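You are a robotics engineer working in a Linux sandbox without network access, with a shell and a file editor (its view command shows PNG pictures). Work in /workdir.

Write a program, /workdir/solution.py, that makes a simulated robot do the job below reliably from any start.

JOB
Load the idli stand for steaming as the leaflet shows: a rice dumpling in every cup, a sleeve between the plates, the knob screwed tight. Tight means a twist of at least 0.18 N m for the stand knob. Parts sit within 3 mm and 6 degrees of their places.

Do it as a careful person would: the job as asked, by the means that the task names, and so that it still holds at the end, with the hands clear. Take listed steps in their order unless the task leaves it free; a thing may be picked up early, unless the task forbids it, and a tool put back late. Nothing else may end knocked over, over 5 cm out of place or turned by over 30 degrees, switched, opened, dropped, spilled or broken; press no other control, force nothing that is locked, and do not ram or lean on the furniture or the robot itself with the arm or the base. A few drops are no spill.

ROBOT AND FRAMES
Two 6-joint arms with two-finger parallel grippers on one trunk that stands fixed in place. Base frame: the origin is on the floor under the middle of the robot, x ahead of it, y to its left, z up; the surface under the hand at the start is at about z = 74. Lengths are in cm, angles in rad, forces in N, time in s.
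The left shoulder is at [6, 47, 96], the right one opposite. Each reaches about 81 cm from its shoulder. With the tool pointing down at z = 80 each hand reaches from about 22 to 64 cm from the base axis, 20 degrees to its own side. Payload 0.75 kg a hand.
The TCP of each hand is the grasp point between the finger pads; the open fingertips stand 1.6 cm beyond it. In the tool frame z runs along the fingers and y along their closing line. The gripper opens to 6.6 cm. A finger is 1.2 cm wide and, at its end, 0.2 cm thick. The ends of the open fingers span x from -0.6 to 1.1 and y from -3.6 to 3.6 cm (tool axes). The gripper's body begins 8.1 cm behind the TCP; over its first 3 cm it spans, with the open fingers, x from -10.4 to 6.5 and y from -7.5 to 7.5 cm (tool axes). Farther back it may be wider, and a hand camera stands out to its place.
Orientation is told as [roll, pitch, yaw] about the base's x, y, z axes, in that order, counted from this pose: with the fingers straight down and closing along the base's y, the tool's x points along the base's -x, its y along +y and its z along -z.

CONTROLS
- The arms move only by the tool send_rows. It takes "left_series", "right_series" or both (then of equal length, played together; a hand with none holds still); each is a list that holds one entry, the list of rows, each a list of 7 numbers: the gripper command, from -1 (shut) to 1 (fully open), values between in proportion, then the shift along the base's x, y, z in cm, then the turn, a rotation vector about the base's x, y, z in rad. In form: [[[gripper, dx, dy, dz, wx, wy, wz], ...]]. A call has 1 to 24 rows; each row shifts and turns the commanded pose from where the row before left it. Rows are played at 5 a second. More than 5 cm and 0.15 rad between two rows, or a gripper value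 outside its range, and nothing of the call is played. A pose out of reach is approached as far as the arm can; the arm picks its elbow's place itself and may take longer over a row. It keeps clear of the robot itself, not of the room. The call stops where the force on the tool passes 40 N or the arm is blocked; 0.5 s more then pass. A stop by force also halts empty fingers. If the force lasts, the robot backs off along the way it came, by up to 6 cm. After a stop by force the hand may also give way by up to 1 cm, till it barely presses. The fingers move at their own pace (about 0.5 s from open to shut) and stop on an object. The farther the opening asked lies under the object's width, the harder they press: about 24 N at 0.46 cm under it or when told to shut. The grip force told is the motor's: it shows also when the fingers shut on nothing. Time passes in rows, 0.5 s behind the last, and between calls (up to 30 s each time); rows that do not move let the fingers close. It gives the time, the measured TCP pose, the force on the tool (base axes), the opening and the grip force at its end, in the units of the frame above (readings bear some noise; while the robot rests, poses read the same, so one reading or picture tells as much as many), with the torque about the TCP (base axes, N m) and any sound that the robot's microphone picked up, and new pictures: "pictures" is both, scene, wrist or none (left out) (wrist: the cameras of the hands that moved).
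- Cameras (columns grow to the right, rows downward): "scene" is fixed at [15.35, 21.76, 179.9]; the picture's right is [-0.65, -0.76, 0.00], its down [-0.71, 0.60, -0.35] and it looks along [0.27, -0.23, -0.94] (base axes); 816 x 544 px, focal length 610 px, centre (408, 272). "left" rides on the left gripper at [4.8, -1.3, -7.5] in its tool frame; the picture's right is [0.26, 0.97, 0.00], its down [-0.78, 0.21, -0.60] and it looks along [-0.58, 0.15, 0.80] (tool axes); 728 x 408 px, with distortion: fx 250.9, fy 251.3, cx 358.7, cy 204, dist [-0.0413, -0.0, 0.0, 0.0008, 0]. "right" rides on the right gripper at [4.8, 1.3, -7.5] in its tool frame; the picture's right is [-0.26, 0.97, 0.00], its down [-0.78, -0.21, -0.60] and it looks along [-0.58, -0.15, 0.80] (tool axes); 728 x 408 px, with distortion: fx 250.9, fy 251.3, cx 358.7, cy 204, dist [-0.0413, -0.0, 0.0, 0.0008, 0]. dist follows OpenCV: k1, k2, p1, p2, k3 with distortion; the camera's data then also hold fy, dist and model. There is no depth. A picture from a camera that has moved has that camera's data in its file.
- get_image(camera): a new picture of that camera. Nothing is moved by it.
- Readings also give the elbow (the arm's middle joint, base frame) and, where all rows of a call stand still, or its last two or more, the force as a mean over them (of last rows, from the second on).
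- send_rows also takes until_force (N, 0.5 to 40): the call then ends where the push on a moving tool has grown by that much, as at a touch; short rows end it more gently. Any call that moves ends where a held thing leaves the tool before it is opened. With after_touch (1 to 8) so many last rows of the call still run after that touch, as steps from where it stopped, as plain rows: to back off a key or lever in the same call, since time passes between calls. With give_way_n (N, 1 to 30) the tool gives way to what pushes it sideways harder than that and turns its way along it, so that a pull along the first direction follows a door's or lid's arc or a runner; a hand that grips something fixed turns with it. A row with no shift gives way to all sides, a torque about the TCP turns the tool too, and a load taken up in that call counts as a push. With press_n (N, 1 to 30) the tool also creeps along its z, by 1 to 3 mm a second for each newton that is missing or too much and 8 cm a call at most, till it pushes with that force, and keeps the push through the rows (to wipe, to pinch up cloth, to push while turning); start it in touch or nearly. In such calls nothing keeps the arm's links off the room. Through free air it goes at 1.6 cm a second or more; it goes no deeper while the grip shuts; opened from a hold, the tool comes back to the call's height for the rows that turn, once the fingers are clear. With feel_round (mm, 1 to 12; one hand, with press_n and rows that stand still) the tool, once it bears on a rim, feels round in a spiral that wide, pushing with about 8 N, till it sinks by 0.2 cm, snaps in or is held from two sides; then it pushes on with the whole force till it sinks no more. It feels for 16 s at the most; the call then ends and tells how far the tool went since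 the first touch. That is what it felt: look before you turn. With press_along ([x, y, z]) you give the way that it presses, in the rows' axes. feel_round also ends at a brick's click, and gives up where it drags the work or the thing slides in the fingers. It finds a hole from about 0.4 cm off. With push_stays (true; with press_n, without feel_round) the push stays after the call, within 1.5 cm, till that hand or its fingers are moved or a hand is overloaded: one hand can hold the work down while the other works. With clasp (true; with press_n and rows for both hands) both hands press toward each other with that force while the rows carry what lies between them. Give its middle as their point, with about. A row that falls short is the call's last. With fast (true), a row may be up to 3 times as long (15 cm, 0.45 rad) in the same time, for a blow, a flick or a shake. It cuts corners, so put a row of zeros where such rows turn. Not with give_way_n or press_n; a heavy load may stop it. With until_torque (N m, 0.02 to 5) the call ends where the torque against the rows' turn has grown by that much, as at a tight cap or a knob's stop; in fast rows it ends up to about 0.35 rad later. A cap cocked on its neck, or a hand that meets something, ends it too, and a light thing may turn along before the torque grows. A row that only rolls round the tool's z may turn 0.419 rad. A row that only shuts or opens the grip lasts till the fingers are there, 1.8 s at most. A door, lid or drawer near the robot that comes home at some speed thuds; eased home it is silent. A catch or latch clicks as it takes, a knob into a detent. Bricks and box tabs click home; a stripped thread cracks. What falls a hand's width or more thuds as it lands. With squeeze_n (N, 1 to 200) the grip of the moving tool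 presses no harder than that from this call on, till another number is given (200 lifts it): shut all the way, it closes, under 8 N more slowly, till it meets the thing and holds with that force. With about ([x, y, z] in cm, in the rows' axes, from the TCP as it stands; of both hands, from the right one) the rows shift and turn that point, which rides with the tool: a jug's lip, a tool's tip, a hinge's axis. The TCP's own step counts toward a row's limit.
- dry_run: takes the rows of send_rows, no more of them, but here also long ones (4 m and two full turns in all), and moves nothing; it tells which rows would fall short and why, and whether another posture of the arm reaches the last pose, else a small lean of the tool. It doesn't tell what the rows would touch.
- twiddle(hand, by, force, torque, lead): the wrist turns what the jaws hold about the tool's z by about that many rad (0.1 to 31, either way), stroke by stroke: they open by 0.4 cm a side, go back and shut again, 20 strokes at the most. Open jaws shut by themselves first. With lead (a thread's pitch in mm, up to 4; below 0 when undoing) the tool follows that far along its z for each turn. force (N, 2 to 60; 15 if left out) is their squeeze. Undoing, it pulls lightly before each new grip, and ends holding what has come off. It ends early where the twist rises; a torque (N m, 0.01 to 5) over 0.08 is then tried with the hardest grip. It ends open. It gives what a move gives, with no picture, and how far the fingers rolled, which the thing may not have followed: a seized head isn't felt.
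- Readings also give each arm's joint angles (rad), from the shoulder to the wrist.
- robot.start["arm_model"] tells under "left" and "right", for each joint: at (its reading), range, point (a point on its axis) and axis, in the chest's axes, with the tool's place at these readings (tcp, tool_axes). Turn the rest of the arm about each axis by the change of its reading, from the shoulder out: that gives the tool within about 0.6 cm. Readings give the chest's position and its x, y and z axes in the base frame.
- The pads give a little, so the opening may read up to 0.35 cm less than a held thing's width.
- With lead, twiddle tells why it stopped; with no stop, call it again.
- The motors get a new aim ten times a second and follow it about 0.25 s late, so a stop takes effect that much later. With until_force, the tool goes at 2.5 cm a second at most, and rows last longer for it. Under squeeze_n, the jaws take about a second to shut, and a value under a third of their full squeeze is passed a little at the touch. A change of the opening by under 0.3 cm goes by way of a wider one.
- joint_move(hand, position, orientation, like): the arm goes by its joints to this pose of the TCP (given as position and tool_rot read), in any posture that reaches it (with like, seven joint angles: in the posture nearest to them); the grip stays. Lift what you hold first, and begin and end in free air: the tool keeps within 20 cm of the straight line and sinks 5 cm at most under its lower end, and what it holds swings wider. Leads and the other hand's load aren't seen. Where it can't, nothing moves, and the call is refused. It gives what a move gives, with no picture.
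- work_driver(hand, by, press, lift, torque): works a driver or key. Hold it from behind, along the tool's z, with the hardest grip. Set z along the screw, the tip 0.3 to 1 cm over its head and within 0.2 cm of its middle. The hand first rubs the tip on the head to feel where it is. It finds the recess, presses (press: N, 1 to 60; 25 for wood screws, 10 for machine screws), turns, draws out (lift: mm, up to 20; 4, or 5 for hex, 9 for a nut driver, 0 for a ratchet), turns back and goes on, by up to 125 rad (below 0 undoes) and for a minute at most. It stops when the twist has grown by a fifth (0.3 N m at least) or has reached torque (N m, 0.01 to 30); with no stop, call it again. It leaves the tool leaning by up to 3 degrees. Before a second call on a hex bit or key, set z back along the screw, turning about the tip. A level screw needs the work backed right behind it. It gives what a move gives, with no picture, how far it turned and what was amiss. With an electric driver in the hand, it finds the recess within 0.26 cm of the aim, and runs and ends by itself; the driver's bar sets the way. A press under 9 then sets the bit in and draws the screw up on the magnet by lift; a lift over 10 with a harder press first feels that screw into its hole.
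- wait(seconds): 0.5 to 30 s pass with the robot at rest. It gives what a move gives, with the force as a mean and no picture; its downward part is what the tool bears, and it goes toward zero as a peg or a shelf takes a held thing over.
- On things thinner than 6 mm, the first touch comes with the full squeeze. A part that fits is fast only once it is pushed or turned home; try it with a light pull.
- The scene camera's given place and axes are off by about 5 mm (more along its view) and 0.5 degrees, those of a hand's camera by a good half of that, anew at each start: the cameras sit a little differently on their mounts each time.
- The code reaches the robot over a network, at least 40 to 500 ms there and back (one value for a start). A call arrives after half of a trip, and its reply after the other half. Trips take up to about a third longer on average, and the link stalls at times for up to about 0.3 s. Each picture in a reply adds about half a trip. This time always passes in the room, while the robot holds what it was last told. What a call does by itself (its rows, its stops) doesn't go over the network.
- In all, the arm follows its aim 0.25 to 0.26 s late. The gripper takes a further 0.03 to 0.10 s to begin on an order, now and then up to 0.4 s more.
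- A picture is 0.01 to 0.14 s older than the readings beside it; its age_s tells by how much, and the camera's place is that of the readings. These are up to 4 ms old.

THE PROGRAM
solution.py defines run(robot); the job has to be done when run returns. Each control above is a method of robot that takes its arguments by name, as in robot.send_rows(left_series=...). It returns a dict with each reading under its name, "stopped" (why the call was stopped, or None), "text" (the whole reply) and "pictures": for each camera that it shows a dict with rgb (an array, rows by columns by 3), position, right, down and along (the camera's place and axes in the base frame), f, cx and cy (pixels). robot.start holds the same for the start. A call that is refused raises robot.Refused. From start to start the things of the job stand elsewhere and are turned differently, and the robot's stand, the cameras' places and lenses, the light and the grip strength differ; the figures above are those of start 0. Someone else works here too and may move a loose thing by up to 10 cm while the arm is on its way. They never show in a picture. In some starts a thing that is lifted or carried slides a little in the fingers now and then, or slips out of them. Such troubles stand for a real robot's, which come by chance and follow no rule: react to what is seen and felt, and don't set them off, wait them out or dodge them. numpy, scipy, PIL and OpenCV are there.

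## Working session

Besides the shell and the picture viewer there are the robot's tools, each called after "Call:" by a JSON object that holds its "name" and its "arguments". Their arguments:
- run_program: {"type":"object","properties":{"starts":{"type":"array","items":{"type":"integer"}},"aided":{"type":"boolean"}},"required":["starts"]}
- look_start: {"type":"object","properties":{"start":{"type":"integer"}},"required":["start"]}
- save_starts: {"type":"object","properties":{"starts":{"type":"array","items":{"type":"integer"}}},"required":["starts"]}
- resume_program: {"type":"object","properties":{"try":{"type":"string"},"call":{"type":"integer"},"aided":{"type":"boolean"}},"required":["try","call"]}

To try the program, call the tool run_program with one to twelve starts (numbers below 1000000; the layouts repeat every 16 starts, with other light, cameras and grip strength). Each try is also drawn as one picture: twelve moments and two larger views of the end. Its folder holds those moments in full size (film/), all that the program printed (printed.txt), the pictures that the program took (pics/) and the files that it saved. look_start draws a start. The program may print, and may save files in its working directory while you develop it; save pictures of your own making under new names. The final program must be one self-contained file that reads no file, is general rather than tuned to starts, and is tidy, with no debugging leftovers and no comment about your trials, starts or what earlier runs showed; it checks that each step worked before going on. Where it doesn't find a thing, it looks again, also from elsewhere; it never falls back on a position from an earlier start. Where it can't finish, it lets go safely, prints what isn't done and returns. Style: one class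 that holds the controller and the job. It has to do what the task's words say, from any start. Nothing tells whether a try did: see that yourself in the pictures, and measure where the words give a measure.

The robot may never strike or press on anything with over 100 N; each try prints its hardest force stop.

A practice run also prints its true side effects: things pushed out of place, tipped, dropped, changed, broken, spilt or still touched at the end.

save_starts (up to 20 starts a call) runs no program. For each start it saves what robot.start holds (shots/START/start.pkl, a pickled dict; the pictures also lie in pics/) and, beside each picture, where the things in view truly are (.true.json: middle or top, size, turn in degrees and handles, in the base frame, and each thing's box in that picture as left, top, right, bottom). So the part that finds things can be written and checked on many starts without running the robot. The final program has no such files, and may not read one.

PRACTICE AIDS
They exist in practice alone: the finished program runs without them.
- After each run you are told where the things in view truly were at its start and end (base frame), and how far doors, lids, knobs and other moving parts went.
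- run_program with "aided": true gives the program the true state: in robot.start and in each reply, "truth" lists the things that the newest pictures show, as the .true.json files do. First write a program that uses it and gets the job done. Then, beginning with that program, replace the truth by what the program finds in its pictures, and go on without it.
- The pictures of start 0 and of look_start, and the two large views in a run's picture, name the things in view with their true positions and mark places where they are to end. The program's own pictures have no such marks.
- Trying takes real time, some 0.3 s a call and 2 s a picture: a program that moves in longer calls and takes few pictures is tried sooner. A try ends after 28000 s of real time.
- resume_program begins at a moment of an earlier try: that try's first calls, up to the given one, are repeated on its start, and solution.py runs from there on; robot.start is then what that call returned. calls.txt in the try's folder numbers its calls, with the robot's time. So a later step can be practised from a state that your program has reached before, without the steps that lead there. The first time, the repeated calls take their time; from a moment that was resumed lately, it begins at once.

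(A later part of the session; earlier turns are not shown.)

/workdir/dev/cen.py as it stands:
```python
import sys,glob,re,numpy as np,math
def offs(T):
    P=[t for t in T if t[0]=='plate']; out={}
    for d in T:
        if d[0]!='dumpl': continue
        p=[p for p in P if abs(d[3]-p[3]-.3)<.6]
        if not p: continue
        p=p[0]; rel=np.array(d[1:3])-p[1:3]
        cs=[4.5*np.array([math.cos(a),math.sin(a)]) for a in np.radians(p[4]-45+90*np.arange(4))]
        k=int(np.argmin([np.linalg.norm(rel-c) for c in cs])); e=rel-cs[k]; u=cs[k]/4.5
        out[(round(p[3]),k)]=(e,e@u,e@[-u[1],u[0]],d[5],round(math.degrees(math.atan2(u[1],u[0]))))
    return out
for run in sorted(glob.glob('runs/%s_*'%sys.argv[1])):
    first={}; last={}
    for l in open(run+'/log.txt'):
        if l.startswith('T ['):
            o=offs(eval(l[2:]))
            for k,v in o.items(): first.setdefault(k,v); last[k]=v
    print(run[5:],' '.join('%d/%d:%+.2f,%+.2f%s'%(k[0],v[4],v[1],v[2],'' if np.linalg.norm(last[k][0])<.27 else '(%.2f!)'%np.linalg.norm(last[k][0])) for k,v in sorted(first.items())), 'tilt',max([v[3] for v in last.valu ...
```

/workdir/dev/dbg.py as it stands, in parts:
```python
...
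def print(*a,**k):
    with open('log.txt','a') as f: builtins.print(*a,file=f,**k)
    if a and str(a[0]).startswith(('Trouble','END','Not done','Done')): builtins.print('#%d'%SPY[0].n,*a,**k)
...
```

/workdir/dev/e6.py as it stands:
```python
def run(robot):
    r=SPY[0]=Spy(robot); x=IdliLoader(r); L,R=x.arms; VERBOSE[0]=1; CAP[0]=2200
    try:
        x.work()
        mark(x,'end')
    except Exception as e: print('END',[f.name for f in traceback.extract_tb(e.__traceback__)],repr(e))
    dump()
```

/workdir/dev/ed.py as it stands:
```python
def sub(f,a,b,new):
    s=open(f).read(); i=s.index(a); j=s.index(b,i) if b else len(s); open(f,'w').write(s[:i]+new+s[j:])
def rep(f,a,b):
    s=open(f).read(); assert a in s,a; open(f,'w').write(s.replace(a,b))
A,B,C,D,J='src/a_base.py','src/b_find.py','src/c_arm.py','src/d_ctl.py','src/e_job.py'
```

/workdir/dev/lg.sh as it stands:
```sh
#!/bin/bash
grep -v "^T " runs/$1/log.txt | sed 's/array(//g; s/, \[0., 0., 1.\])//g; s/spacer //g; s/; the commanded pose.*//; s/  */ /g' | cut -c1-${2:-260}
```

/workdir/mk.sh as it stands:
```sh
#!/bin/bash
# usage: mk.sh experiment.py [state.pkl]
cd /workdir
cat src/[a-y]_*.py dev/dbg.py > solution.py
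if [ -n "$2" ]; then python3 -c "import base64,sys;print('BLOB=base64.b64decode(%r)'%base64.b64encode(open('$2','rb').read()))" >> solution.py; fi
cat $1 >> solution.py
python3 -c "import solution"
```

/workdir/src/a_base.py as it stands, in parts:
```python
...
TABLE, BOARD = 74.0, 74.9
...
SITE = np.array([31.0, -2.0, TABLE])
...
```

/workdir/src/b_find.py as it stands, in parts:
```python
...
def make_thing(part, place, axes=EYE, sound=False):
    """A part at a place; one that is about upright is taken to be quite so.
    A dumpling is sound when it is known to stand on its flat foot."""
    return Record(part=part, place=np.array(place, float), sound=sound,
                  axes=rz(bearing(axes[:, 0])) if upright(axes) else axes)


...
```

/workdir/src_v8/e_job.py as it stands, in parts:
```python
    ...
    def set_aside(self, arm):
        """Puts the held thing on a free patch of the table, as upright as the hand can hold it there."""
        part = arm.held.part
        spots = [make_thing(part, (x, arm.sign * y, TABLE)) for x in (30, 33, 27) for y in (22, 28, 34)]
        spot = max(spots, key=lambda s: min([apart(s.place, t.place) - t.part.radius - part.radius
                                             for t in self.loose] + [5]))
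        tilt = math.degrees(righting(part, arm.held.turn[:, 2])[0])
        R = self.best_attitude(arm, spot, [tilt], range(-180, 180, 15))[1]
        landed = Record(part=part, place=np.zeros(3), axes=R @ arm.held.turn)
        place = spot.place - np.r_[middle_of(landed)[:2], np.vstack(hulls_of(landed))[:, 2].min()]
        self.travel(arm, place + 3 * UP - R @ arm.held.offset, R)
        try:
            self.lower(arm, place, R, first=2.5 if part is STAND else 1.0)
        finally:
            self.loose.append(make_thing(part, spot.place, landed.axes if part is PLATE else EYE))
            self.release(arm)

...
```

View /workdir/start0/pics/000_scene.png

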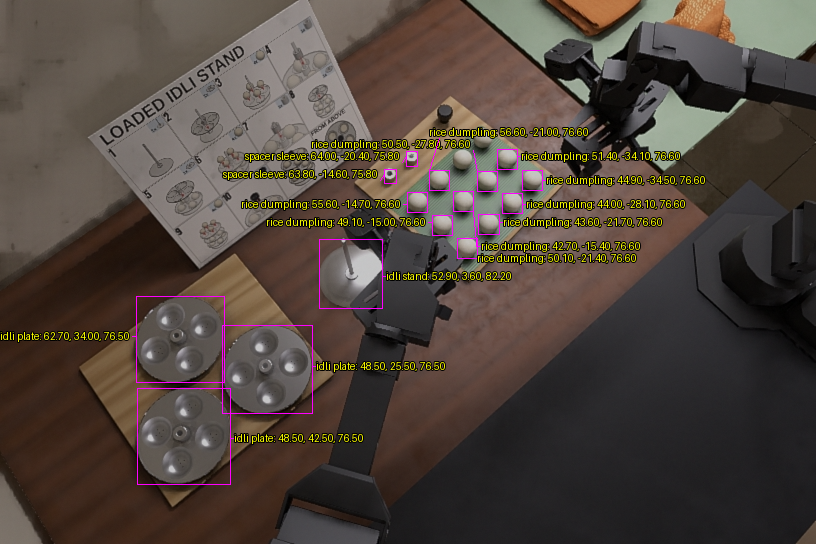

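```bash
cd /workdir && python3 - <<'E'
import sys; sys.path.insert(0,'dev')
from ed import *
rep(J,"spots = [make_thing(part, (x, arm.sign * y, TABLE)) for x in (30, 33, 27) for y in (22, 28, 34)]",
"spots = [make_thing(part, SITE + [x, arm.sign * y, 0]) for x in (0, 3, -3) for y in (20, 26, 32)]")
E
grep -n "def make_thing" -A14 src/*.py; python3 dev/lint.py | grep -v "unused local"; cp -r src src_v9; ./mk.sh dev/e6.py
```

```text
src/b_find.py:79:def make_thing(part, place, axes=EYE, sound=False):
src/b_find.py-80-    """A part at a place; one that is about upright is taken to be quite so.
src/b_find.py-81-    A dumpling is sound when it is known to stand on its flat foot."""
src/b_find.py-82-    return Record(part=part, place=np.array(place, float), sound=sound,
src/b_find.py-83-                  axes=rz(bearing(axes[:, 0])) if upright(axes) else axes)
src/b_find.py-84-
src/b_find.py-85-
src/b_find.py-86-def without(things, others):
src/b_find.py-87-    return [t for t in things if all(t is not other for other in others)]
src/b_find.py-88-
src/b_find.py-89-
src/b_find.py-90-def cups_of(plate):
src/b_find.py-91-    return [plate.place + plate.axes @ cup + CUP_FLOOR * UP for cup in cup_places()]
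src/b_find.py-92-
src/b_find.py-93-
unused globals {'run'}
unused methods {'__init__', 'work'} unknown attrs set()
long lines 0 lines 1888
```

Call:
{"name": "run_program", "arguments": {"starts": [73,83,84,85,86,87,88,89,90,91,92,93], "aided": true}}

```text
start 73: the program ran to its end; ended at 1140 s after 689 calls; force stops 0; side effects: none; picture: runs/031_start73/film.png
truly, at the start (base frame, cm): idli stand middle [53.2, 7.1, 82.2], turned -76.0 degrees; idli plate middle [48.5, 42.5, 76.5], turned 90.0 degrees; rice dumpling middle [44.2, -9.1, 76.6], turned 88.0 degrees; rice dumpling middle [44.2, -15.5, 76.6], turned 138.0 degrees; rice dumpling middle [43.7, -21.9, 76.6], turned -172.0 degrees; rice dumpling middle [43.7, -28.3, 76.6], turned -122.0 degrees; spacer sleeve middle [65.2, -11.4, 75.8], turned 88.0 degrees; idli plate middle [48.5, 25.5, 76.5], turned 107.0 degrees; rice dumpling middle [50.7, -9.7, 76.6], turned 108.0 degrees; rice dumpling middle [50.7, -16.1, 76.6], turned 158.0 degrees; rice dumpling middle [50.2, -22.5, 76.6], turned -152.0 degrees; rice dumpling middle [50.2, -28.9, 76.6], turned -102.0 degrees; spacer sleeve middle [64.9, -18.4, 75.8], turned 88.0 degrees; idli plate middle [62.7, 34.0, 76.5], turned 124.0 degrees; rice dumpling middle [57.2, -10.2, 76.6], turned 128.0 degrees; rice dumpling middle [57.2, -16.6, 76.6], turned 178.0 degrees
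truly, at the end (base frame, cm): idli stand middle [30.4, -2.2, 82.2], turned -86.0 degrees; idli plate middle [30.4, -2.3, 77.4], turned 61.0 degrees; rice dumpling middle [34.7, -0.9, 87.6], turned 41.0 degrees; rice dumpling middle [29.0, 2.2, 87.7], turned 173.0 degrees; rice dumpling middle [31.5, -6.5, 87.7], turned 161.0 degrees; rice dumpling middle [25.9, -3.4, 87.7], turned -170.0 degrees; idli plate middle [30.3, -2.3, 82.4], turned 106.0 degrees; rice dumpling middle [31.6, -6.6, 77.7], turned 126.0 degrees; rice dumpling middle [34.2, -4.3, 82.7], turned -90.0 degrees; rice dumpling middle [28.1, -6.2, 82.7], turned -64.0 degrees; idli plate middle [30.3, -2.2, 87.4], turned 61.0 degrees; rice dumpling middle [26.0, -3.5, 77.7], turned 176.0 degrees; stand knob middle [30.4, -2.2, 90.6], turned -81.0 degrees; dumpling board middle [54.4, -19.4, 74.4], turned -92.0 degrees; plate board middle [55.5, 34.0, 74.4], turned -90.0 degrees
#327 Trouble: the right arm was stopped.
#689 Done: the stand is loaded and its knob is tight.

start 83: the program ran to its end; ended at 1394 s after 759 calls; force stops 0; side effects: none; picture: runs/031_start83/film.png
truly, at the start (base frame, cm): idli stand middle [54.5, 15.3, 82.2], turned -64.0 degrees; idli plate middle [48.5, 52.5, 76.5], turned 90.0 degrees; rice dumpling middle [44.5, -3.4, 76.6], turned 91.0 degrees; rice dumpling middle [44.9, -9.8, 76.6], turned 141.0 degrees; rice dumpling middle [44.7, -16.2, 76.6], turned -169.0 degrees; rice dumpling middle [45.1, -22.6, 76.6], turned -119.0 degrees; spacer sleeve middle [65.6, -4.4, 75.8], turned 91.0 degrees; idli plate middle [48.5, 35.5, 76.5], turned 107.0 degrees; rice dumpling middle [51.0, -3.5, 76.6], turned 111.0 degrees; rice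 dumpling middle [51.4, -9.9, 76.6], turned 161.0 degrees; rice dumpling middle [51.2, -16.3, 76.6], turned -149.0 degrees; rice dumpling middle [51.6, -22.7, 76.6], turned -99.0 degrees; spacer sleeve middle [65.7, -11.4, 75.8], turned 91.0 degrees; idli plate middle [62.7, 44.0, 76.5], turned 124.0 degrees; rice dumpling middle [57.5, -3.7, 76.6], turned 131.0 degrees; rice dumpling middle [57.9, -10.1, 76.6], turned -179.0 degrees
truly, at the end (base frame, cm): idli stand middle [30.3, -2.4, 82.2], turned -87.0 degrees; idli plate middle [30.2, -2.3, 77.4], turned 52.0 degrees; rice dumpling middle [34.6, -1.8, 87.7], turned 5.0 degrees; rice dumpling middle [27.6, -5.9, 82.7], turned 154.0 degrees; rice dumpling middle [29.7, 2.2, 87.7], turned -138.0 degrees; rice dumpling middle [33.9, -4.9, 82.7], turned -50.0 degrees; idli plate middle [30.3, -2.3, 82.4], turned 97.0 degrees; rice dumpling middle [30.8, -6.7, 77.7], turned 174.0 degrees; rice dumpling middle [25.8, -2.8, 77.7], turned -157.0 degrees; idli plate middle [30.2, -2.4, 87.4], turned 52.0 degrees; rice dumpling middle [25.8, -3.0, 87.7], turned -124.0 degrees; rice dumpling middle [30.8, -6.8, 87.6], turned -43.0 degrees; stand knob middle [30.3, -2.4, 90.6], turned -21.0 degrees
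#93 Trouble: the dumpling is not where it was.
#759 Done: the stand is loaded and its knob is tight.

start 84: the program ran to its end; ended at 1714 s after 929 calls; force stops 0; side effects: none; picture: runs/031_start84/film.png
truly, at the start (base frame, cm): idli stand middle [53.1, 6.3, 82.2], turned -90.0 degrees; idli plate middle [48.5, 42.5, 76.5], turned 90.0 degrees; rice dumpling middle [43.5, -9.5, 76.6], turned 91.0 degrees; rice dumpling middle [43.9, -15.9, 76.6], turned 141.0 degrees; rice dumpling middle [43.7, -22.3, 76.6], turned -169.0 degrees; rice dumpling middle [44.2, -28.7, 76.6], turned -119.0 degrees; spacer sleeve middle [63.9, -8.7, 75.8], turned 133.0 degrees; idli plate middle [48.5, 25.5, 76.5], turned 107.0 degrees; rice dumpling middle [50.0, -9.7, 76.6], turned 111.0 degrees; rice dumpling middle [50.4, -16.1, 76.6], turned 161.0 degrees; rice dumpling middle [50.2, -22.5, 76.6], turned -149.0 degrees; rice dumpling middle [50.7, -28.9, 76.6], turned -99.0 degrees; spacer sleeve middle [64.8, -17.6, 75.8], turned 91.0 degrees; idli plate middle [62.7, 34.0, 76.5], turned 124.0 degrees; rice dumpling middle [56.5, -9.9, 76.6], turned 131.0 degrees; rice dumpling middle [56.9, -16.3, 76.6], turned -179.0 degrees
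truly, at the end (base frame, cm): idli stand middle [30.1, -2.6, 82.2], turned -111.0 degrees; idli plate middle [30.0, -2.7, 77.4], turned 56.0 degrees; rice dumpling middle [25.7, -3.4, 77.7], turned 15.0 degrees; rice dumpling middle [34.4, -1.8, 87.7], turned 145.0 degrees; rice dumpling middle [25.5, -3.3, 87.7], turned -153.0 degrees; rice dumpling middle [29.1, 2.0, 87.7], turned -15.0 degrees; idli plate middle [30.0, -2.7, 82.4], turned 101.0 degrees; rice dumpling middle [30.8, -6.9, 87.7], turned 121.0 degrees; rice dumpling middle [27.4, -6.4, 82.7], turned -171.0 degrees; rice dumpling middle [33.6, -5.1, 82.7], turned -77.0 degrees; idli plate middle [30.0, -2.6, 87.4], turned 55.0 degrees; rice dumpling middle [30.8, -7.0, 77.7], turned -104.0 degrees; stand knob middle [30.1, -2.6, 90.6], turned 116.0 degrees; dumpling board middle [54.3, -19.2, 74.4], turned -89.0 degrees; plate board middle [55.5, 34.0, 74.4], turned -90.0 degrees
#257 Trouble: the right arm was stopped.
#349 Trouble: the right arm was stopped.
#526 Trouble: the right arm was stopped.
#688 Trouble: the knob is not where it was.
#929 Done: the stand is loaded and its knob is tight.

start 85: the program ran to its end; ended at 1386 s after 755 calls; force stops 0; side effects: none; picture: runs/031_start85/film.png
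truly, at the start (base frame, cm): idli stand middle [55.1, 14.2, 82.2], turned -66.0 degrees; idli plate middle [48.5, 52.5, 76.5], turned 90.0 degrees; rice dumpling middle [43.3, -1.4, 76.6], turned 89.0 degrees; rice dumpling middle [43.5, -7.8, 76.6], turned 139.0 degrees; rice dumpling middle [43.1, -14.2, 76.6], turned -171.0 degrees; rice dumpling middle [43.2, -20.6, 76.6], turned -121.0 degrees; spacer sleeve middle [64.3, -3.2, 75.8], turned 89.0 degrees; idli plate middle [48.5, 35.5, 76.5], turned 107.0 degrees; rice dumpling middle [49.8, -1.8, 76.6], turned 109.0 degrees; rice dumpling middle [50.0, -8.2, 76.6], turned 159.0 degrees; rice dumpling middle [49.6, -14.6, 76.6], turned -151.0 degrees; rice dumpling middle [49.7, -21.0, 76.6], turned -101.0 degrees; spacer sleeve middle [64.2, -10.2, 75.8], turned 89.0 degrees; idli plate middle [62.7, 44.0, 76.5], turned 124.0 degrees; rice dumpling middle [56.3, -2.3, 76.6], turned 129.0 degrees; rice dumpling middle [56.5, -8.7, 76.6], turned 179.0 degrees
truly, at the end (base frame, cm): idli stand middle [30.9, -2.9, 82.2], turned -83.0 degrees; idli plate middle [30.9, -2.9, 77.4], turned 63.0 degrees; rice dumpling middle [29.4, 1.4, 87.7], turned 75.0 degrees; rice dumpling middle [35.1, -1.4, 87.7], turned 79.0 degrees; rice dumpling middle [26.6, -4.4, 87.7], turned -163.0 degrees; rice dumpling middle [32.3, -7.0, 87.7], turned -90.0 degrees; idli plate middle [30.8, -2.9, 82.4], turned 109.0 degrees; rice dumpling middle [28.7, -6.8, 82.7], turned -128.0 degrees; idli plate middle [30.9, -2.9, 87.4], turned 64.0 degrees; rice dumpling middle [32.2, -7.2, 77.7], turned -139.0 degrees; rice dumpling middle [26.6, -4.3, 77.7], turned 170.0 degrees; stand knob middle [30.9, -2.9, 90.6], turned 176.0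 degrees; dumpling board middle [53.7, -11.5, 74.4], turned -91.0 degrees
#755 Done: the stand is loaded and its knob is tight.

start 86: the program ran to its end; ended at 1405 s after 750 calls; force stops 0; side effects: none; picture: runs/031_start86/film.png
truly, at the start (base frame, cm): idli stand middle [52.5, 11.4, 82.2], turned -85.0 degrees; idli plate middle [48.5, 47.5, 76.5], turned 90.0 degrees; rice dumpling middle [42.7, -4.7, 76.6], turned -173.0 degrees; rice dumpling middle [44.0, -11.1, 76.6], turned 139.0 degrees; rice dumpling middle [43.5, -17.5, 76.6], turned -171.0 degrees; rice dumpling middle [43.7, -23.9, 76.6], turned -121.0 degrees; spacer sleeve middle [64.9, -6.5, 75.8], turned 89.0 degrees; idli plate middle [48.5, 30.5, 76.5], turned 107.0 degrees; rice dumpling middle [50.3, -5.2, 76.6], turned 109.0 degrees; rice dumpling middle [50.5, -11.6, 76.6], turned 159.0 degrees; rice dumpling middle [50.0, -18.0, 76.6], turned -151.0 degrees; rice dumpling middle [50.2, -24.4, 76.6], turned -101.0 degrees; spacer sleeve middle [64.7, -13.5, 75.8], turned 89.0 degrees; idli plate middle [62.7, 39.0, 76.5], turned 124.0 degrees; rice dumpling middle [56.8, -5.6, 76.6], turned 129.0 degrees; rice dumpling middle [57.0, -12.0, 76.6], turned 179.0 degrees
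truly, at the end (base frame, cm): idli stand middle [30.5, -2.5, 82.2], turned -107.0 degrees; idli plate middle [30.5, -2.5, 77.4], turned 59.0 degrees; rice dumpling middle [31.6, -6.8, 87.7], turned 128.0 degrees; rice dumpling middle [28.1, -6.4, 82.7], turned 155.0 degrees; rice dumpling middle [29.4, 1.8, 87.6], turned -136.0 degrees; rice dumpling middle [34.9, -1.3, 87.6], turned -46.0 degrees; idli plate middle [30.4, -2.6, 82.4], turned 104.0 degrees; rice dumpling middle [26.1, -3.7, 77.7], turned 94.0 degrees; rice dumpling middle [34.3, -4.8, 82.7], turned -24.0 degrees; idli plate middle [30.5, -2.5, 87.4], turned 60.0 degrees; rice dumpling middle [26.1, -3.5, 87.7], turned 147.0 degrees; rice dumpling middle [31.5, -6.9, 77.7], turned -105.0 degrees; stand knob middle [30.5, -2.5, 90.6], turned -156.0 degrees; dumpling board middle [54.2, -14.8, 74.4], turned -91.0 degrees
#115 Trouble: the dumpling is not where it was.
#750 Done: the stand is loaded and its knob is tight.

start 87: the program ran to its end; ended at 1087 s after 646 calls; force stops 0; side effects: none; picture: runs/031_start87/film.png
truly, at the start (base frame, cm): idli stand middle [60.0, 5.9, 82.2], turned -106.0 degrees; idli plate middle [48.5, 42.5, 76.5], turned 90.0 degrees; rice dumpling middle [43.5, -10.3, 76.6], turned 94.0 degrees; rice dumpling middle [44.2, -16.7, 76.6], turned 144.0 degrees; rice dumpling middle [44.3, -23.1, 76.6], turned -166.0 degrees; rice dumpling middle [45.1, -29.4, 76.6], turned -116.0 degrees; spacer sleeve middle [64.6, -10.3, 75.8], turned 94.0 degrees; idli plate middle [48.5, 25.5, 76.5], turned 107.0 degrees; rice dumpling middle [50.0, -10.2, 76.6], turned 114.0 degrees; rice dumpling middle [50.7, -16.5, 76.6], turned 164.0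 degrees; rice dumpling middle [50.9, -22.9, 76.6], turned -146.0 degrees; rice dumpling middle [51.6, -29.3, 76.6], turned -96.0 degrees; spacer sleeve middle [63.4, -17.7, 75.8], turned -82.0 degrees; idli plate middle [62.7, 34.0, 76.5], turned 124.0 degrees; rice dumpling middle [56.5, -10.0, 76.6], turned 134.0 degrees; rice dumpling middle [57.2, -16.4, 76.6], turned -176.0 degrees
truly, at the end (base frame, cm): idli stand middle [31.4, -2.6, 82.2], turned -134.0 degrees; idli plate middle [31.4, -2.7, 77.4], turned 59.0 degrees; rice dumpling middle [27.1, -3.7, 87.7], turned 57.0 degrees; rice dumpling middle [32.6, -7.0, 87.7], turned 171.0 degrees; rice dumpling middle [30.3, 1.8, 87.7], turned -65.0 degrees; rice dumpling middle [35.9, -1.4, 87.7], turned -20.0 degrees; idli plate middle [31.4, -2.6, 82.4], turned 104.0 degrees; rice dumpling middle [29.0, -6.5, 82.7], turned 133.0 degrees; rice dumpling middle [35.2, -4.7, 82.7], turned -70.0 degrees; idli plate middle [31.4, -2.6, 87.4], turned 60.0 degrees; rice dumpling middle [27.1, -3.8, 77.7], turned 71.0 degrees; rice dumpling middle [32.6, -7.0, 77.7], turned -151.0 degrees; stand knob middle [31.4, -2.6, 90.6], turned 96.0 degrees; dumpling board middle [54.7, -19.5, 74.4], turned -86.0 degrees; plate board middle [55.5, 34.0, 74.4], turned -90.0 degrees
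#646 Done: the stand is loaded and its knob is tight.

start 88: the program ran to its end; ended at 1406 s after 790 calls; force stops 0; side effects: none; picture: runs/031_start88/film.png
truly, at the start (base frame, cm): idli stand middle [55.6, 3.1, 82.2], turned -103.0 degrees; idli plate middle [48.5, 42.5, 76.5], turned 90.0 degrees; rice dumpling middle [43.9, -12.7, 76.6], turned 86.0 degrees; rice dumpling middle [43.8, -19.1, 76.6], turned 136.0 degrees; rice dumpling middle [43.0, -25.4, 76.6], turned -174.0 degrees; rice dumpling middle [41.8, -31.4, 76.6], turned 30.0 degrees; spacer sleeve middle [64.9, -15.6, 75.8], turned 86.0 degrees; idli plate middle [48.5, 25.5, 76.5], turned 107.0 degrees; rice dumpling middle [50.4, -13.4, 76.6], turned 106.0 degrees; rice dumpling middle [50.2, -19.9, 76.6], turned 156.0 degrees; rice dumpling middle [49.5, -26.2, 76.6], turned -154.0 degrees; rice dumpling middle [49.3, -32.6, 76.6], turned -104.0 degrees; spacer sleeve middle [64.4, -22.6, 75.8], turned 86.0 degrees; idli plate middle [62.7, 34.0, 76.5], turned 124.0 degrees; rice dumpling middle [56.9, -14.2, 76.6], turned 126.0 degrees; rice dumpling middle [56.7, -20.6, 76.6], turned 176.0 degrees
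truly, at the end (base frame, cm): idli stand middle [31.3, -2.6, 82.2], turned -114.0 degrees; idli plate middle [31.3, -2.7, 77.4], turned 58.0 degrees; rice dumpling middle [27.0, -3.8, 87.6], turned -173.0 degrees; rice dumpling middle [30.4, 1.6, 87.7], turned 171.0 degrees; rice dumpling middle [35.7, -1.7, 87.7], turned 141.0 degrees; rice dumpling middle [32.5, -7.1, 87.7], turned 144.0 degrees; idli plate middle [31.3, -2.6, 82.4], turned 103.0 degrees; rice dumpling middle [35.2, -5.0, 82.7], turned -76.0 degrees; rice dumpling middle [29.0, -6.3, 82.7], turned -66.0 degrees; idli plate middle [31.3, -2.7, 87.4], turned 58.0 degrees; rice dumpling middle [32.2, -6.8, 77.7], turned -79.0 degrees; rice dumpling middle [27.0, -3.6, 77.7], turned -127.0 degrees; stand knob middle [31.3, -2.6, 90.6], turned 98.0 degrees; dumpling board middle [53.8, -23.3, 74.4], turned -94.0 degrees; plate board middle [55.5, 34.0, 74.4], turned -90.0 degrees
#156 Trouble: the right arm was stopped.
#424 Trouble: the right arm was stopped.
#790 Done: the stand is loaded and its knob is tight.

start 89: the program ran to its end; ended at 1205 s after 716 calls; force stops 0; side effects: none; picture: runs/031_start89/film.png
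truly, at the start (base frame, cm): idli stand middle [53.2, 7.1, 82.2], turned -76.0 degrees; idli plate middle [48.5, 42.5, 76.5], turned 90.0 degrees; rice dumpling middle [44.2, -9.1, 76.6], turned 88.0 degrees; rice dumpling middle [44.2, -15.5, 76.6], turned 138.0 degrees; rice dumpling middle [43.7, -21.9, 76.6], turned -172.0 degrees; rice dumpling middle [43.7, -28.3, 76.6], turned -122.0 degrees; spacer sleeve middle [65.2, -11.4, 75.8], turned 88.0 degrees; idli plate middle [48.5, 25.5, 76.5], turned 107.0 degrees; rice dumpling middle [50.7, -9.7, 76.6], turned 108.0 degrees; rice dumpling middle [50.7, -16.1, 76.6], turned 158.0 degrees; rice dumpling middle [50.2, -22.5, 76.6], turned -152.0 degrees; rice dumpling middle [50.2, -28.9, 76.6], turned -102.0 degrees; spacer sleeve middle [64.9, -18.4, 75.8], turned 88.0 degrees; idli plate middle [62.7, 34.0, 76.5], turned 124.0 degrees; rice dumpling middle [57.2, -10.2, 76.6], turned 128.0 degrees; rice dumpling middle [57.2, -16.6, 76.6], turned 178.0 degrees
truly, at the end (base frame, cm): idli stand middle [30.3, -3.1, 82.2], turned -90.0 degrees; idli plate middle [30.2, -3.1, 77.4], turned 59.0 degrees; rice dumpling middle [29.2, 1.2, 87.7], turned 69.0 degrees; rice dumpling middle [34.7, -2.1, 87.7], turned 143.0 degrees; rice dumpling middle [25.9, -4.1, 87.7], turned 145.0 degrees; rice dumpling middle [31.2, -7.3, 87.7], turned -159.0 degrees; idli plate middle [30.2, -3.2, 82.4], turned 104.0 degrees; rice dumpling middle [31.1, -7.5, 77.7], turned 124.0 degrees; rice dumpling middle [34.2, -5.6, 82.7], turned -92.0 degrees; rice dumpling middle [28.0, -7.0, 82.7], turned -70.0 degrees; idli plate middle [30.2, -3.1, 87.4], turned 58.0 degrees; rice dumpling middle [25.9, -4.0, 77.7], turned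 174.0 degrees; stand knob middle [30.3, -3.1, 90.6], turned -83.0 degrees; dumpling board middle [54.4, -19.4, 74.4], turned -92.0 degrees; plate board middle [55.5, 34.0, 74.4], turned -90.0 degrees
#716 Done: the stand is loaded and its knob is tight.

start 90: the program ran to its end; ended at 1121 s after 702 calls; force stops 0; side effects: none; picture: runs/031_start90/film.png
truly, at the start (base frame, cm): idli stand middle [54.5, 9.9, 82.2], turned -79.0 degrees; idli plate middle [48.5, 47.5, 76.5], turned 90.0 degrees; rice dumpling middle [43.3, -6.0, 76.6], turned 89.0 degrees; rice dumpling middle [43.5, -12.4, 76.6], turned 139.0 degrees; rice dumpling middle [43.2, -18.8, 76.6], turned -171.0 degrees; rice dumpling middle [43.4, -25.2, 76.6], turned -121.0 degrees; spacer sleeve middle [64.4, -7.7, 75.8], turned 89.0 degrees; idli plate middle [48.5, 30.5, 76.5], turned 107.0 degrees; rice dumpling middle [49.8, -6.4, 76.6], turned 109.0 degrees; rice dumpling middle [50.0, -12.8, 76.6], turned 159.0 degrees; rice dumpling middle [49.7, -19.2, 76.6], turned -151.0 degrees; rice dumpling middle [49.9, -25.6, 76.6], turned -101.0 degrees; spacer sleeve middle [62.9, -16.1, 75.8], turned 174.0 degrees; idli plate middle [62.7, 39.0, 76.5], turned 124.0 degrees; rice dumpling middle [56.3, -6.8, 76.6], turned 129.0 degrees; rice dumpling middle [56.5, -13.2, 76.6], turned 179.0 degrees
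truly, at the end (base frame, cm): idli stand middle [30.9, -2.3, 82.2], turned -98.0 degrees; idli plate middle [31.0, -2.3, 77.4], turned 59.0 degrees; rice dumpling middle [26.4, -3.4, 87.7], turned 36.0 degrees; rice dumpling middle [29.7, 2.1, 87.7], turned 155.0 degrees; rice dumpling middle [31.9, -6.7, 87.7], turned -141.0 degrees; rice dumpling middle [35.3, -1.0, 87.7], turned -54.0 degrees; idli plate middle [30.9, -2.3, 82.4], turned 104.0 degrees; rice dumpling middle [34.7, -4.6, 82.7], turned 172.0 degrees; rice dumpling middle [28.6, -6.0, 82.7], turned -123.0 degrees; idli plate middle [30.9, -2.3, 87.4], turned 59.0 degrees; rice dumpling middle [26.5, -3.5, 77.7], turned 172.0 degrees; rice dumpling middle [32.2, -6.6, 77.7], turned -103.0 degrees; stand knob middle [30.9, -2.3, 90.6], turned 94.0 degrees; dumpling board middle [53.8, -16.0, 74.4], turned -91.0 degrees
#702 Done: the stand is loaded and its knob is tight.

start 91: the program ran to its end; ended at 1295 s after 809 calls; force stops 0; side effects: none; picture: runs/031_start91/film.png
truly, at the start (base frame, cm): idli stand middle [61.3, 5.3, 82.2], turned -99.0 degrees; idli plate middle [48.5, 42.5, 76.5], turned 90.0 degrees; rice dumpling middle [42.7, -10.8, 76.6], turned 93.0 degrees; rice dumpling middle [43.4, -17.2, 76.6], turned 143.0 degrees; rice dumpling middle [43.5, -23.6, 76.6], turned -167.0 degrees; rice dumpling middle [44.2, -30.0, 76.6], turned -117.0 degrees; spacer sleeve middle [63.9, -10.9, 75.8], turned 93.0 degrees; idli plate middle [48.5, 25.5, 76.5], turned 107.0 degrees; rice dumpling middle [49.2, -10.7, 76.6], turned 113.0 degrees; rice dumpling middle [49.9, -17.1, 76.6], turned 163.0 degrees; rice dumpling middle [50.0, -23.5, 76.6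], turned -147.0 degrees; rice dumpling middle [50.7, -29.9, 76.6], turned -97.0 degrees; spacer sleeve middle [64.3, -17.9, 75.8], turned 93.0 degrees; idli plate middle [62.7, 34.0, 76.5], turned 124.0 degrees; rice dumpling middle [55.8, -10.6, 76.6], turned 133.0 degrees; rice dumpling middle [56.4, -17.0, 76.6], turned -177.0 degrees
truly, at the end (base frame, cm): idli stand middle [31.0, -2.5, 82.2], turned 162.0 degrees; idli plate middle [31.0, -2.6, 77.4], turned 61.0 degrees; rice dumpling middle [26.6, -3.7, 87.7], turned 57.0 degrees; rice dumpling middle [32.2, -6.8, 87.7], turned 171.0 degrees; rice dumpling middle [29.7, 2.0, 87.7], turned -174.0 degrees; rice dumpling middle [35.3, -1.2, 87.7], turned -169.0 degrees; idli plate middle [30.9, -2.6, 82.4], turned 106.0 degrees; rice dumpling middle [28.6, -6.5, 82.7], turned 135.0 degrees; rice dumpling middle [34.8, -4.6, 82.7], turned -60.0 degrees; idli plate middle [31.0, -2.5, 87.4], turned 61.0 degrees; rice dumpling middle [26.8, -3.9, 77.7], turned 72.0 degrees; rice dumpling middle [32.2, -6.9, 77.7], turned -150.0 degrees; stand knob middle [31.0, -2.5, 90.6], turned -80.0 degrees; dumpling board middle [53.9, -20.1, 74.4], turned -87.0 degrees; plate board middle [55.5, 34.0, 74.4], turned -90.0 degrees
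#567 Trouble: the right arm was stopped.
#809 Done: the stand is loaded and its knob is tight.

start 92: the program ran to its end; ended at 1378 s after 714 calls; force stops 0; side effects: none; picture: runs/031_start92/film.png
truly, at the start (base frame, cm): idli stand middle [53.8, 3.8, 82.2], turned 87.0 degrees; idli plate middle [48.5, 42.5, 76.5], turned 90.0 degrees; rice dumpling middle [44.4, -9.9, 76.6], turned 89.0 degrees; rice dumpling middle [44.6, -16.3, 76.6], turned 139.0 degrees; rice dumpling middle [44.2, -22.6, 76.6], turned -171.0 degrees; rice dumpling middle [44.4, -29.1, 76.6], turned -121.0 degrees; spacer sleeve middle [65.4, -11.6, 75.8], turned 89.0 degrees; idli plate middle [48.5, 25.5, 76.5], turned 107.0 degrees; rice dumpling middle [50.9, -10.2, 76.6], turned 109.0 degrees; rice dumpling middle [51.1, -16.7, 76.6], turned 159.0 degrees; rice dumpling middle [50.7, -23.0, 76.6], turned -151.0 degrees; rice dumpling middle [50.9, -29.5, 76.6], turned -101.0 degrees; spacer sleeve middle [65.3, -18.6, 75.8], turned 89.0 degrees; idli plate middle [62.7, 34.0, 76.5], turned 124.0 degrees; rice dumpling middle [57.3, -10.6, 76.6], turned 129.0 degrees; rice dumpling middle [57.6, -17.1, 76.6], turned 179.0 degrees
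truly, at the end (base frame, cm): idli stand middle [31.0, -2.6, 82.2], turned 74.0 degrees; idli plate middle [31.0, -2.6, 77.4], turned 58.0 degrees; rice dumpling middle [26.6, -3.6, 87.7], turned 54.0 degrees; rice dumpling middle [30.1, 1.8, 87.7], turned 174.0 degrees; rice dumpling middle [32.0, -7.0, 87.7], turned -137.0 degrees; rice dumpling middle [35.4, -1.6, 87.7], turned -109.0 degrees; idli plate middle [31.0, -2.6, 82.4], turned 102.0 degrees; rice dumpling middle [34.8, -4.9, 82.7], turned 176.0 degrees; rice dumpling middle [28.5, -6.3, 82.7], turned -119.0 degrees; idli plate middle [31.0, -2.7, 87.4], turned 57.0 degrees; rice dumpling middle [26.7, -3.5, 77.7], turned 66.0 degrees; rice dumpling middle [31.9, -6.9, 77.7], turned -98.0 degrees; stand knob middle [31.0, -2.6, 90.6], turned -113.0 degrees; dumpling board middle [54.8, -19.9, 74.4], turned -91.0 degrees; plate board middle [55.5, 34.0, 74.4], turned -90.0 degrees
#714 Done: the stand is loaded and its knob is tight.

start 93: the program ran to its end; ended at 1419 s after 814 calls; force stops 0; side effects: none; picture: runs/031_start93/film.png
truly, at the start (base frame, cm): idli stand middle [55.8, 5.6, 82.2], turned -87.0 degrees; idli plate middle [47.9, 40.7, 76.5], turned 92.0 degrees; rice dumpling middle [44.5, -12.1, 76.6], turned 89.0 degrees; rice dumpling middle [44.6, -18.5, 76.6], turned 139.0 degrees; rice dumpling middle [44.2, -24.9, 76.6], turned -171.0 degrees; rice dumpling middle [44.3, -31.3, 76.6], turned -121.0 degrees; spacer sleeve middle [67.1, -12.4, 75.8], turned 157.0 degrees; idli plate middle [48.6, 23.7, 76.5], turned 109.0 degrees; rice dumpling middle [51.0, -12.5, 76.6], turned 109.0 degrees; rice dumpling middle [51.1, -18.9, 76.6],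 turned 159.0 degrees; rice dumpling middle [50.7, -25.3, 76.6], turned -151.0 degrees; rice dumpling middle [50.8, -31.7, 76.6], turned -101.0 degrees; spacer sleeve middle [65.2, -19.5, 75.8], turned -81.0 degrees; idli plate middle [62.4, 32.8, 76.5], turned 126.0 degrees; rice dumpling middle [57.5, -13.0, 76.6], turned 129.0 degrees; rice dumpling middle [57.6, -19.4, 76.6], turned 179.0 degrees
truly, at the end (base frame, cm): idli stand middle [31.7, -2.3, 82.2], turned -104.0 degrees; idli plate middle [31.6, -2.3, 77.4], turned 59.0 degrees; rice dumpling middle [32.8, -6.7, 87.7], turned 99.0 degrees; rice dumpling middle [29.4, -6.0, 82.7], turned 162.0 degrees; rice dumpling middle [30.7, 1.9, 87.7], turned -55.0 degrees; rice dumpling middle [36.1, -1.3, 87.7], turned -24.0 degrees; idli plate middle [31.7, -2.3, 82.4], turned 104.0 degrees; rice dumpling middle [32.8, -6.6, 77.7], turned -178.0 degrees; rice dumpling middle [27.4, -3.4, 87.7], turned -125.0 degrees; rice dumpling middle [35.5, -4.5, 82.7], turned 55.0 degrees; idli plate middle [31.7, -2.3, 87.4], turned 58.0 degrees; rice dumpling middle [27.2, -3.4, 77.7], turned 179.0 degrees; stand knob middle [31.7, -2.3, 90.6], turned 105.0 degrees; dumpling board middle [54.8, -22.2, 74.4], turned -91.0 degrees; plate board middle [55.2, 32.5, 74.4], turned -88.0 degrees
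#408 Trouble: the right arm was stopped.
#814 Done: the stand is loaded and its knob is tight.
```

```bash
cd /workdir; python3 dev/cen.py 031 | grep -o "^031_start[0-9]*\|[^ ]*!)\|tilt.*" | tr '\n' ' '; echo; dev/lg.sh 031_start91 230 | grep -v "^T \|took\|== .*add_dumpling" | cut -c1-220 | grep -v "roll #" | head -50; grep "roll #" runs/031_start91/log.txt | awk 'NR%8==0' | cut -c1-200
```

```text
031_start73 tilt 0 031_start83 tilt 0 031_start84 tilt 0 031_start85 tilt 0 031_start86 tilt 0 031_start87 tilt 0 031_start88 77/-75:-0.38,-0.07(0.38!) tilt 0 031_start89 tilt 0 031_start90 tilt 0 031_start91 tilt 0 031_start92 tilt 0 031_start93 tilt 0 
== #28 t=58 bring_stand
 #31 stand [61.12 5.29 74. ] ('d', [0.13, 0.04, -0.16], 'q 0.87 seen 0.51', [0.2, 0.1, 0.0])
 SHIFT #52 ('idli stand', 82) (31.1, -2.0, 164.0) -> (31.2, -2.2, 163.0) ['bring_stand', 'lower', 'carry']
 #58 plate [31. -2. 75.8] None
 #58 stand [31. -2. 74.] ('d', [-0.15, -0.08, -0.05], 'q 0.87 seen 1.00', [0.1, 0.1, 0.0])
== #58 t=105 add_plate
 #62 plate [48.36 42.48 75.14] ('d', [-0.02, 0.04, -0.19], 'q 0.78 seen 0.77', [-0.0, 0.0, 44.9])
 #71 plate [31.02 -1.87 93.1 ] ('d', [0.02, -0.05, 0.01], 'q 0.87 seen 0.49', [0.1, -0.5, 16.3])
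 #75 plate [30.72 -2.17 92.14] ('d', [-0.06, -0.03, 0.03], 'q 0.69 seen 0.91', [-0.5, 0.2, 15.5])
 #75 rod [30.85 -2.08 90.3 ] ('d', [0.03, -0.07, 0.0], 'q 0.62 seen 0.00', [0.0, 0.0, 0.0])
 #78 plate [30.72 -2.17 92.14] ('d', [-0.04, -0.03, 0.01], 'q 0.64 seen 0.86', [-0.5, 0.1, 15.6])
 #78 rod [30.85 -2.08 90.3 ] ('d', [0.07, 0.0, 0.0], 'q 0.57 seen 0.00', [0.0, 0.0, 0.0])
 PUSH #87 plate 0.6:[ 0.03 -0.03 -0.04][[-0.1, 0. ])] -1.0:[-0. 0.09 -0.04][] -1.8:[ 0.03 0.08 -0.1 ] -4.4:[-0.03 0.11 -0.06] -6.9:[ 0.01 -0.03 -0.19] -9.5:[-0.01 0. -0.12] -12.0:[ 0. -0.02 -0.13] -14.6:[-0.06 -0.02 0.09
 PUSHED True
 #93 plate [30.85 -2.08 75.8 ] ('d', [0.1, 0.13, -0.05], 'q 0.64 seen 1.00', [0.2, 0.6, 15.3])
 #93 plate [30.85 -2.08 75.8 ] ('d', [-0.08, -0.01, 0.07], 'q 0.65 seen 1.00', [0.3, 0.3, 16.3])
 #93 plate [30.85 -2.08 75.8 ] ('d', [0.09, 0.13, -0.05], 'q 0.64 seen 1.00', [0.2, 0.6, 15.4])
 #93 dumpling [35.09 -0.82 76.12] None
 #93 dumpling [29.5 2.24 76.12] None
 #93 dumpling [32.03 -6.4 76.12] None
 #93 dumpling [26.45 -3.35 76.12] None
 #96 dumpling [ 56.87 -29.97 74.95] ('d', [-0.17, 0.01, 0.13], 'q 0.98 seen 1.00', [-0.0, 0.0, 0.0])
 #103 dumpling [34.63 -1.03 79.44] ('d', [-0.11, 0.01, -0.06], 'q 0.75 seen 0.65', [0.1, 1.0, 129.7])
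 #103 plate [30.77 -2.08 75.8 ] ('d', [0.09, -0.16, 0.05], 'q 0.74 seen 0.43', [0.1, 0.2, 16.3])
 #103 plate [30.77 -2.08 75.8 ] ('d', [0.09, -0.17, 0.05], 'q 0.74 seen 0.43', [0.1, 0.2, 16.3])
 #110 dumpling [35.17 -0.98 76.1 ] ('d', [-0.05, 0.07, 0.06], 'q 0.98 seen 1.00', [-0.0, -0.0, 0.0])
 #113 dumpling [ 56.22 -23.58 74.9 ] ('d', [-0.15, -0.04, 0.18], 'q 0.97 seen 1.00', [-0.0, 0.0, -0.0])
 #121 dumpling [29.82 1.96 79.89] ('d', [0.04, 0.07, -0.15], 'q 0.76 seen 0.65', [-0.0, -0.0, -50.8])
 #121 plate [30.85 -2.25 75.8 ] ('d', [-0.1, 0.14, -0.02], 'q 0.79 seen 0.47', [0.3, 0.7, 16.3])
 #121 plate [30.85 -2.25 75.8 ] ('d', [-0.1, 0.14, -0.02], 'q 0.79 seen 0.47', [0.2, 0.6, 16.3])
 #128 dumpling [29.49 2.21 76.03] ('d', [0.19, -0.3, 0.13], 'q 0.76 seen 1.00', [-0.0, -0.0, 0.0])
 #131 dumpling [ 56.14 -17.13 74.93] ('d', [-0.13, -0.05, 0.1], 'q 0.98 seen 1.00', [-0.0, 0.0, -0.0])
 #137 dumpling [31.92 -6.45 79.78] ('d', [-0.04, 0.04, -0.02], 'q 0.87 seen 0.70', [0.0, 0.2, 26.7])
 #137 plate [30.75 -2.1 75.8 ] ('d', [0.06, -0.11, 0.07], 'q 0.74 seen 0.37', [0.1, -0.0, 16.2])
 #137 plate [30.75 -2.1 75.8 ] ('d', [0.04, 0.07, -0.02], 'q 0.59 seen 0.37', [-0.3, -0.0, 17.4])
 #144 dumpling [32.07 -6.53 76.12] ('d', [-0.02, 0.06, 0.09], 'q 0.87 seen 1.00', [-0.0, 0.0, 0.0])
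 #147 dumpling [ 55.51 -10.75 74.86] ('d', [-0.14, -0.05, 0.17], 'q 0.98 seen 1.00', [-0.0, 0.0, -0.0])
 #156 dumpling [26.33 -3.66 79.85] ('d', [-0.04, 0.08, 0.02], 'q 0.75 seen 0.68', [0.2, -0.2, -61.7])
 #156 plate [30.81 -2.21 75.8 ] ('d', [0.07, 0.13, -0.07], 'q 0.74 seen 0.34', [0.1, 0.0, 17.5])
 #156 plate [30.81 -2.21 75.8 ] ('d', [0.07, 0.13, -0.08], 'q 0.72 seen 0.34', [0.1, 0.0, 17.5])
 #164 plate [30.88 -2.08 75.8 ] ('d', [-0.11, -0.03, 0.01], 'q 0.77 seen 0.65', [0.3, -0.1, 16.3])
 #164 plate [30.88 -2.08 75.8 ] ('d', [-0.11, -0.03, 0.01], 'q 0.77 seen 0.65', [0.3, -0.1, 16.3])
 #164 dumpling [35.08 -0.85 76.06] ('d', [-0.02, 0.05, 0.05], 'q 0.72 seen 1.00', [-0.0, -0.0, 0.0])
 #164 dumpling [29.5 2.21 76.06] ('d', [0.15, -0.3, 0.03], 'q 0.82 seen 1.00', [0.0, 0.0, 0.0])
 #164 dumpling [32.03 -6.43 76.06] ('d', [-0.02, 0.01, 0.07], 'q 0.86 seen 1.00', [-0.0, -0.0, 0.0])
 #164 dumpling [26.44 -3.38 76.06] ('d', [0.28, 0.12, 0.08], 'q 0.89 seen 1.00', [-0.0, -0.0, 0.0])
 #167 plate [30.76 -2.11 75.8 ] ('d', [0.1, -0.02, 0.01], 'q 0.84 seen 0.93', [0.3, -0.1, 16.2])
 #167 plate [30.76 -2.11 75.8 ] ('d', [0.1, -0.02, 0.01], 'q 0.85 seen 0.93', [0.4, -0.1, 16.2])
 #167 dumpling [35.19 -0.88 76.07] ('d', [-0.03, 0.06, 0.05], 'q 0.98 seen 0.85', [-0.0, -0.0, 0.0])
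 #167 dumpling [29.61 2.19 76.09] ('d', [0.12, -0.31, 0.04], 'q 0.98 seen 1.00', [0.0, 0.0, 0.0])
   roll #650 -0.46 [30.88 -2.19 92.53] M 0.02 F [0.8, 0.0, 2.7] 0.02 [(31.1, -2.3, 91.2, -55.0, 0)] [(31.1, -2.3, 82.2, 163.0, 0)]
   roll #660 0.45 [30.84 -2.25 92.48] M 0.04 F [0.5, 2.3, -0.1] 0.04 [(31.1, -2.3, 91.1, 125.0, 0)] [(31.1, -2.3, 82.2, 163.0, 0)]
   roll #676 0.44 [30.75 -2.36 92.84] M 0.04 F [-1.5, 0.1, 11.2] 0.04 [(31.1, -2.3, 91.1, -55.0, 0)] [(31.1, -2.3, 82.2, 163.0, 0)]
   roll #694 -2.26 [30.81 -2.28 92.54] M 0.05 F [0.6, 1.4, 9.0] 0.05 [(31.0, -2.3, 91.0, 151.0, 0)] [(31.0, -2.3, 82.2, 163.0, 0)]
   roll #702 1.34 [30.9  -2.29 92.45] M 0.04 F [3.3, 2.4, 13.4] 0.04 [(31.0, -2.3, 91.0, -56.0, 0)] [(31.0, -2.3, 82.2, 163.0, 0)]
   roll #720 -1.36 [30.86 -2.3  92.13] M 0.04 F [3.6, 4.7, 10.4] 0.04 [(31.0, -2.3, 90.9, 150.0, 0)] [(31.0, -2.3, 82.2, 163.0, 0)]
   roll #728 2.24 [30.83 -2.33 92.07] M 0.03 F [2.1, 2.7, 8.2] 0.03 [(31.0, -2.4, 90.8, -56.0, 0)] [(31.0, -2.4, 82.2, 163.0, 0)]
   roll #746 -0.45 [30.79 -2.3  92.33] M 0.04 F [3.7, 6.2, 7.3] 0.04 [(31.0, -2.4, 90.8, 150.0, 0)] [(31.0, -2.4, 82.2, 163.0, 0)]
   roll #756 0.45 [30.85 -2.34 92.38] M 0.01 F [-0.8, -0.2, -0.1] 0.01 [(31.0, -2.4, 90.7, -30.0, 0)] [(31.0, -2.4, 82.2, 163.0, 0)]
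   roll #772 0.44 [30.82 -2.43 91.95] M 0.04 F [2.8, 4.7, 5.4] 0.04 [(31.0, -2.5, 90.7, 149.0, 0)] [(31.0, -2.5, 82.2, 163.0, 0)]
   roll #790 -2.26 [30.94 -2.45 91.94] M 0.01 F [-0.1, -0.1, 10.1] 0.01 [(31.0, -2.5, 90.6, -5.0, 0)] [(31.0, -2.5, 82.2, 162.0, 0)]
```

```bash
cd /workdir && grep "gauged\|^== .*\(centre\|sleeve\|plate\|knob\|recover\)\|Trouble\|SLIP" runs/031_start88/log.txt | cut -c1-260; grep "^T" runs/031_start88/log.txt | python3 -c "
import sys,re
for i,l in enumerate(sys.stdin):
    T=eval(l[2:]); print(i,[t[1:4] for t in T if t[0]=='plate' and t[3]<78],[t[1:4] for t in T if t[0].startswith('dump') and t[3]<78 and t[2]<-6])
" | uniq -f1; cat dev/cen.py
```

```text
== #57 t=105 add_plate
   SLIP 291.5 [22.11, 24.8, 101.51] [47.93, -24.66, 85.3]
Trouble: the right arm was stopped.
== #156 t=292 recover
   gauged #204 [([-0.02, -0.03], [-0.04, -0.05], 0, True), ([0.12, -0.05], [0.05, -0.06], 0, True), ([0.1, -0.03], None), ([0.11, -0.17], None)]
== #204 t=394 centre_dumpling
   gauged #222 [([-0.01, -0.04], [-0.04, -0.05], 0, True), ([0.12, -0.05], [0.05, -0.06], 0, True), ([0.1, -0.04], None), ([-0.07, 0.18], None)]
== #222 t=429 add_sleeve
== #255 t=495 add_plate
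   gauged #357 [([0.07, -0.1], [0.05, -0.1], 0, True), ([0.14, -0.04], [0.2, -0.05], 0, True), ([0.09, -0.12], [0.1, -0.15], 0, True), ([0.07, 0.02], [0.05, -0.0], 0, True)]
== #357 t=680 add_sleeve
== #386 t=728 add_plate
   SLIP 804.3 [22.2, 24.86, 101.28] [44.19, -12.29, 81.54]
Trouble: the right arm was stopped.
== #424 t=804 recover
   gauged #571 [([-0.01, -0.02], [-0.05, 0.04], 0, True), ([0.1, -0.06], [0.06, -0.05], 0, True), ([0.17, -0.03], [0.24, 0.05], 0, True), ([0.07, -0.08], [0.15, -0.04], 0, True)]
== #571 t=1096 add_knob
   gauged #785 [([0.11, -0.07], [0.11, -0.08], 0, True), ([0.07, -0.1], [0.08, -0.09], 0, True), ([0.17, -0.04], [0.19, -0.02], 0, True), ([-0.02, -0.01], [0.02, -0.01], 0, True)]
0 [] []
1 [(31.3, -2.0, 77.4)] []
import sys,glob,re,numpy as np,math
def offs(T):
    P=[t for t in T if t[0]=='plate']; out={}
    for d in T:
        if d[0]!='dumpl': continue
        p=[p for p in P if abs(d[3]-p[3]-.3)<.6]
        if not p: continue
        p=p[0]; rel=np.array(d[1:3])-p[1:3]
        cs=[4.5*np.array([math.cos(a),math.sin(a)]) for a in np.radians(p[4]-45+90*np.arange(4))]
        k=int(np.argmin([np.linalg.norm(rel-c) for c in cs])); e=rel-cs[k]; u=cs[k]/4.5
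        out[(round(p[3]),k)]=(e,e@u,e@[-u[1],u[0]],d[5],round(math.degrees(math.atan2(u[1],u[0]))))
    return out
for run in sorted(glob.glob('runs/%s_*'%sys.argv[1])):
    first={}; last={}
    for l in open(run+'/log.txt'):
        if l.startswith('T ['):
            o=offs(eval(l[2:]))
            for k,v in o.items(): first.setdefault(k,v); last[k]=v
    print(run[5:],' '.join('%d/%d:%+.2f,%+.2f%s'%(k[0],v[4],v[1],v[2],'' if np.linalg.norm(last[k][0])<.27 else '(%.2f!)'%np.linalg.norm(last[k][0])) for k,v in sorted(first.items())), 'tilt',max([v[3] for v in last.values()]+[0]))Traceback (most recent call last):
  File "<string>", line 4, in <module>
    T=eval(l[2:]); print(i,[t[1:4] for t in T if t[0]=='plate' and t[3]<78],[t[1:4] for t in T if t[0].startswith('dump') and t[3]<78 and t[2]<-6])
  File "<string>", line 1
    ouble: the right arm was stopped.
         ^
SyntaxError: invalid syntax
```

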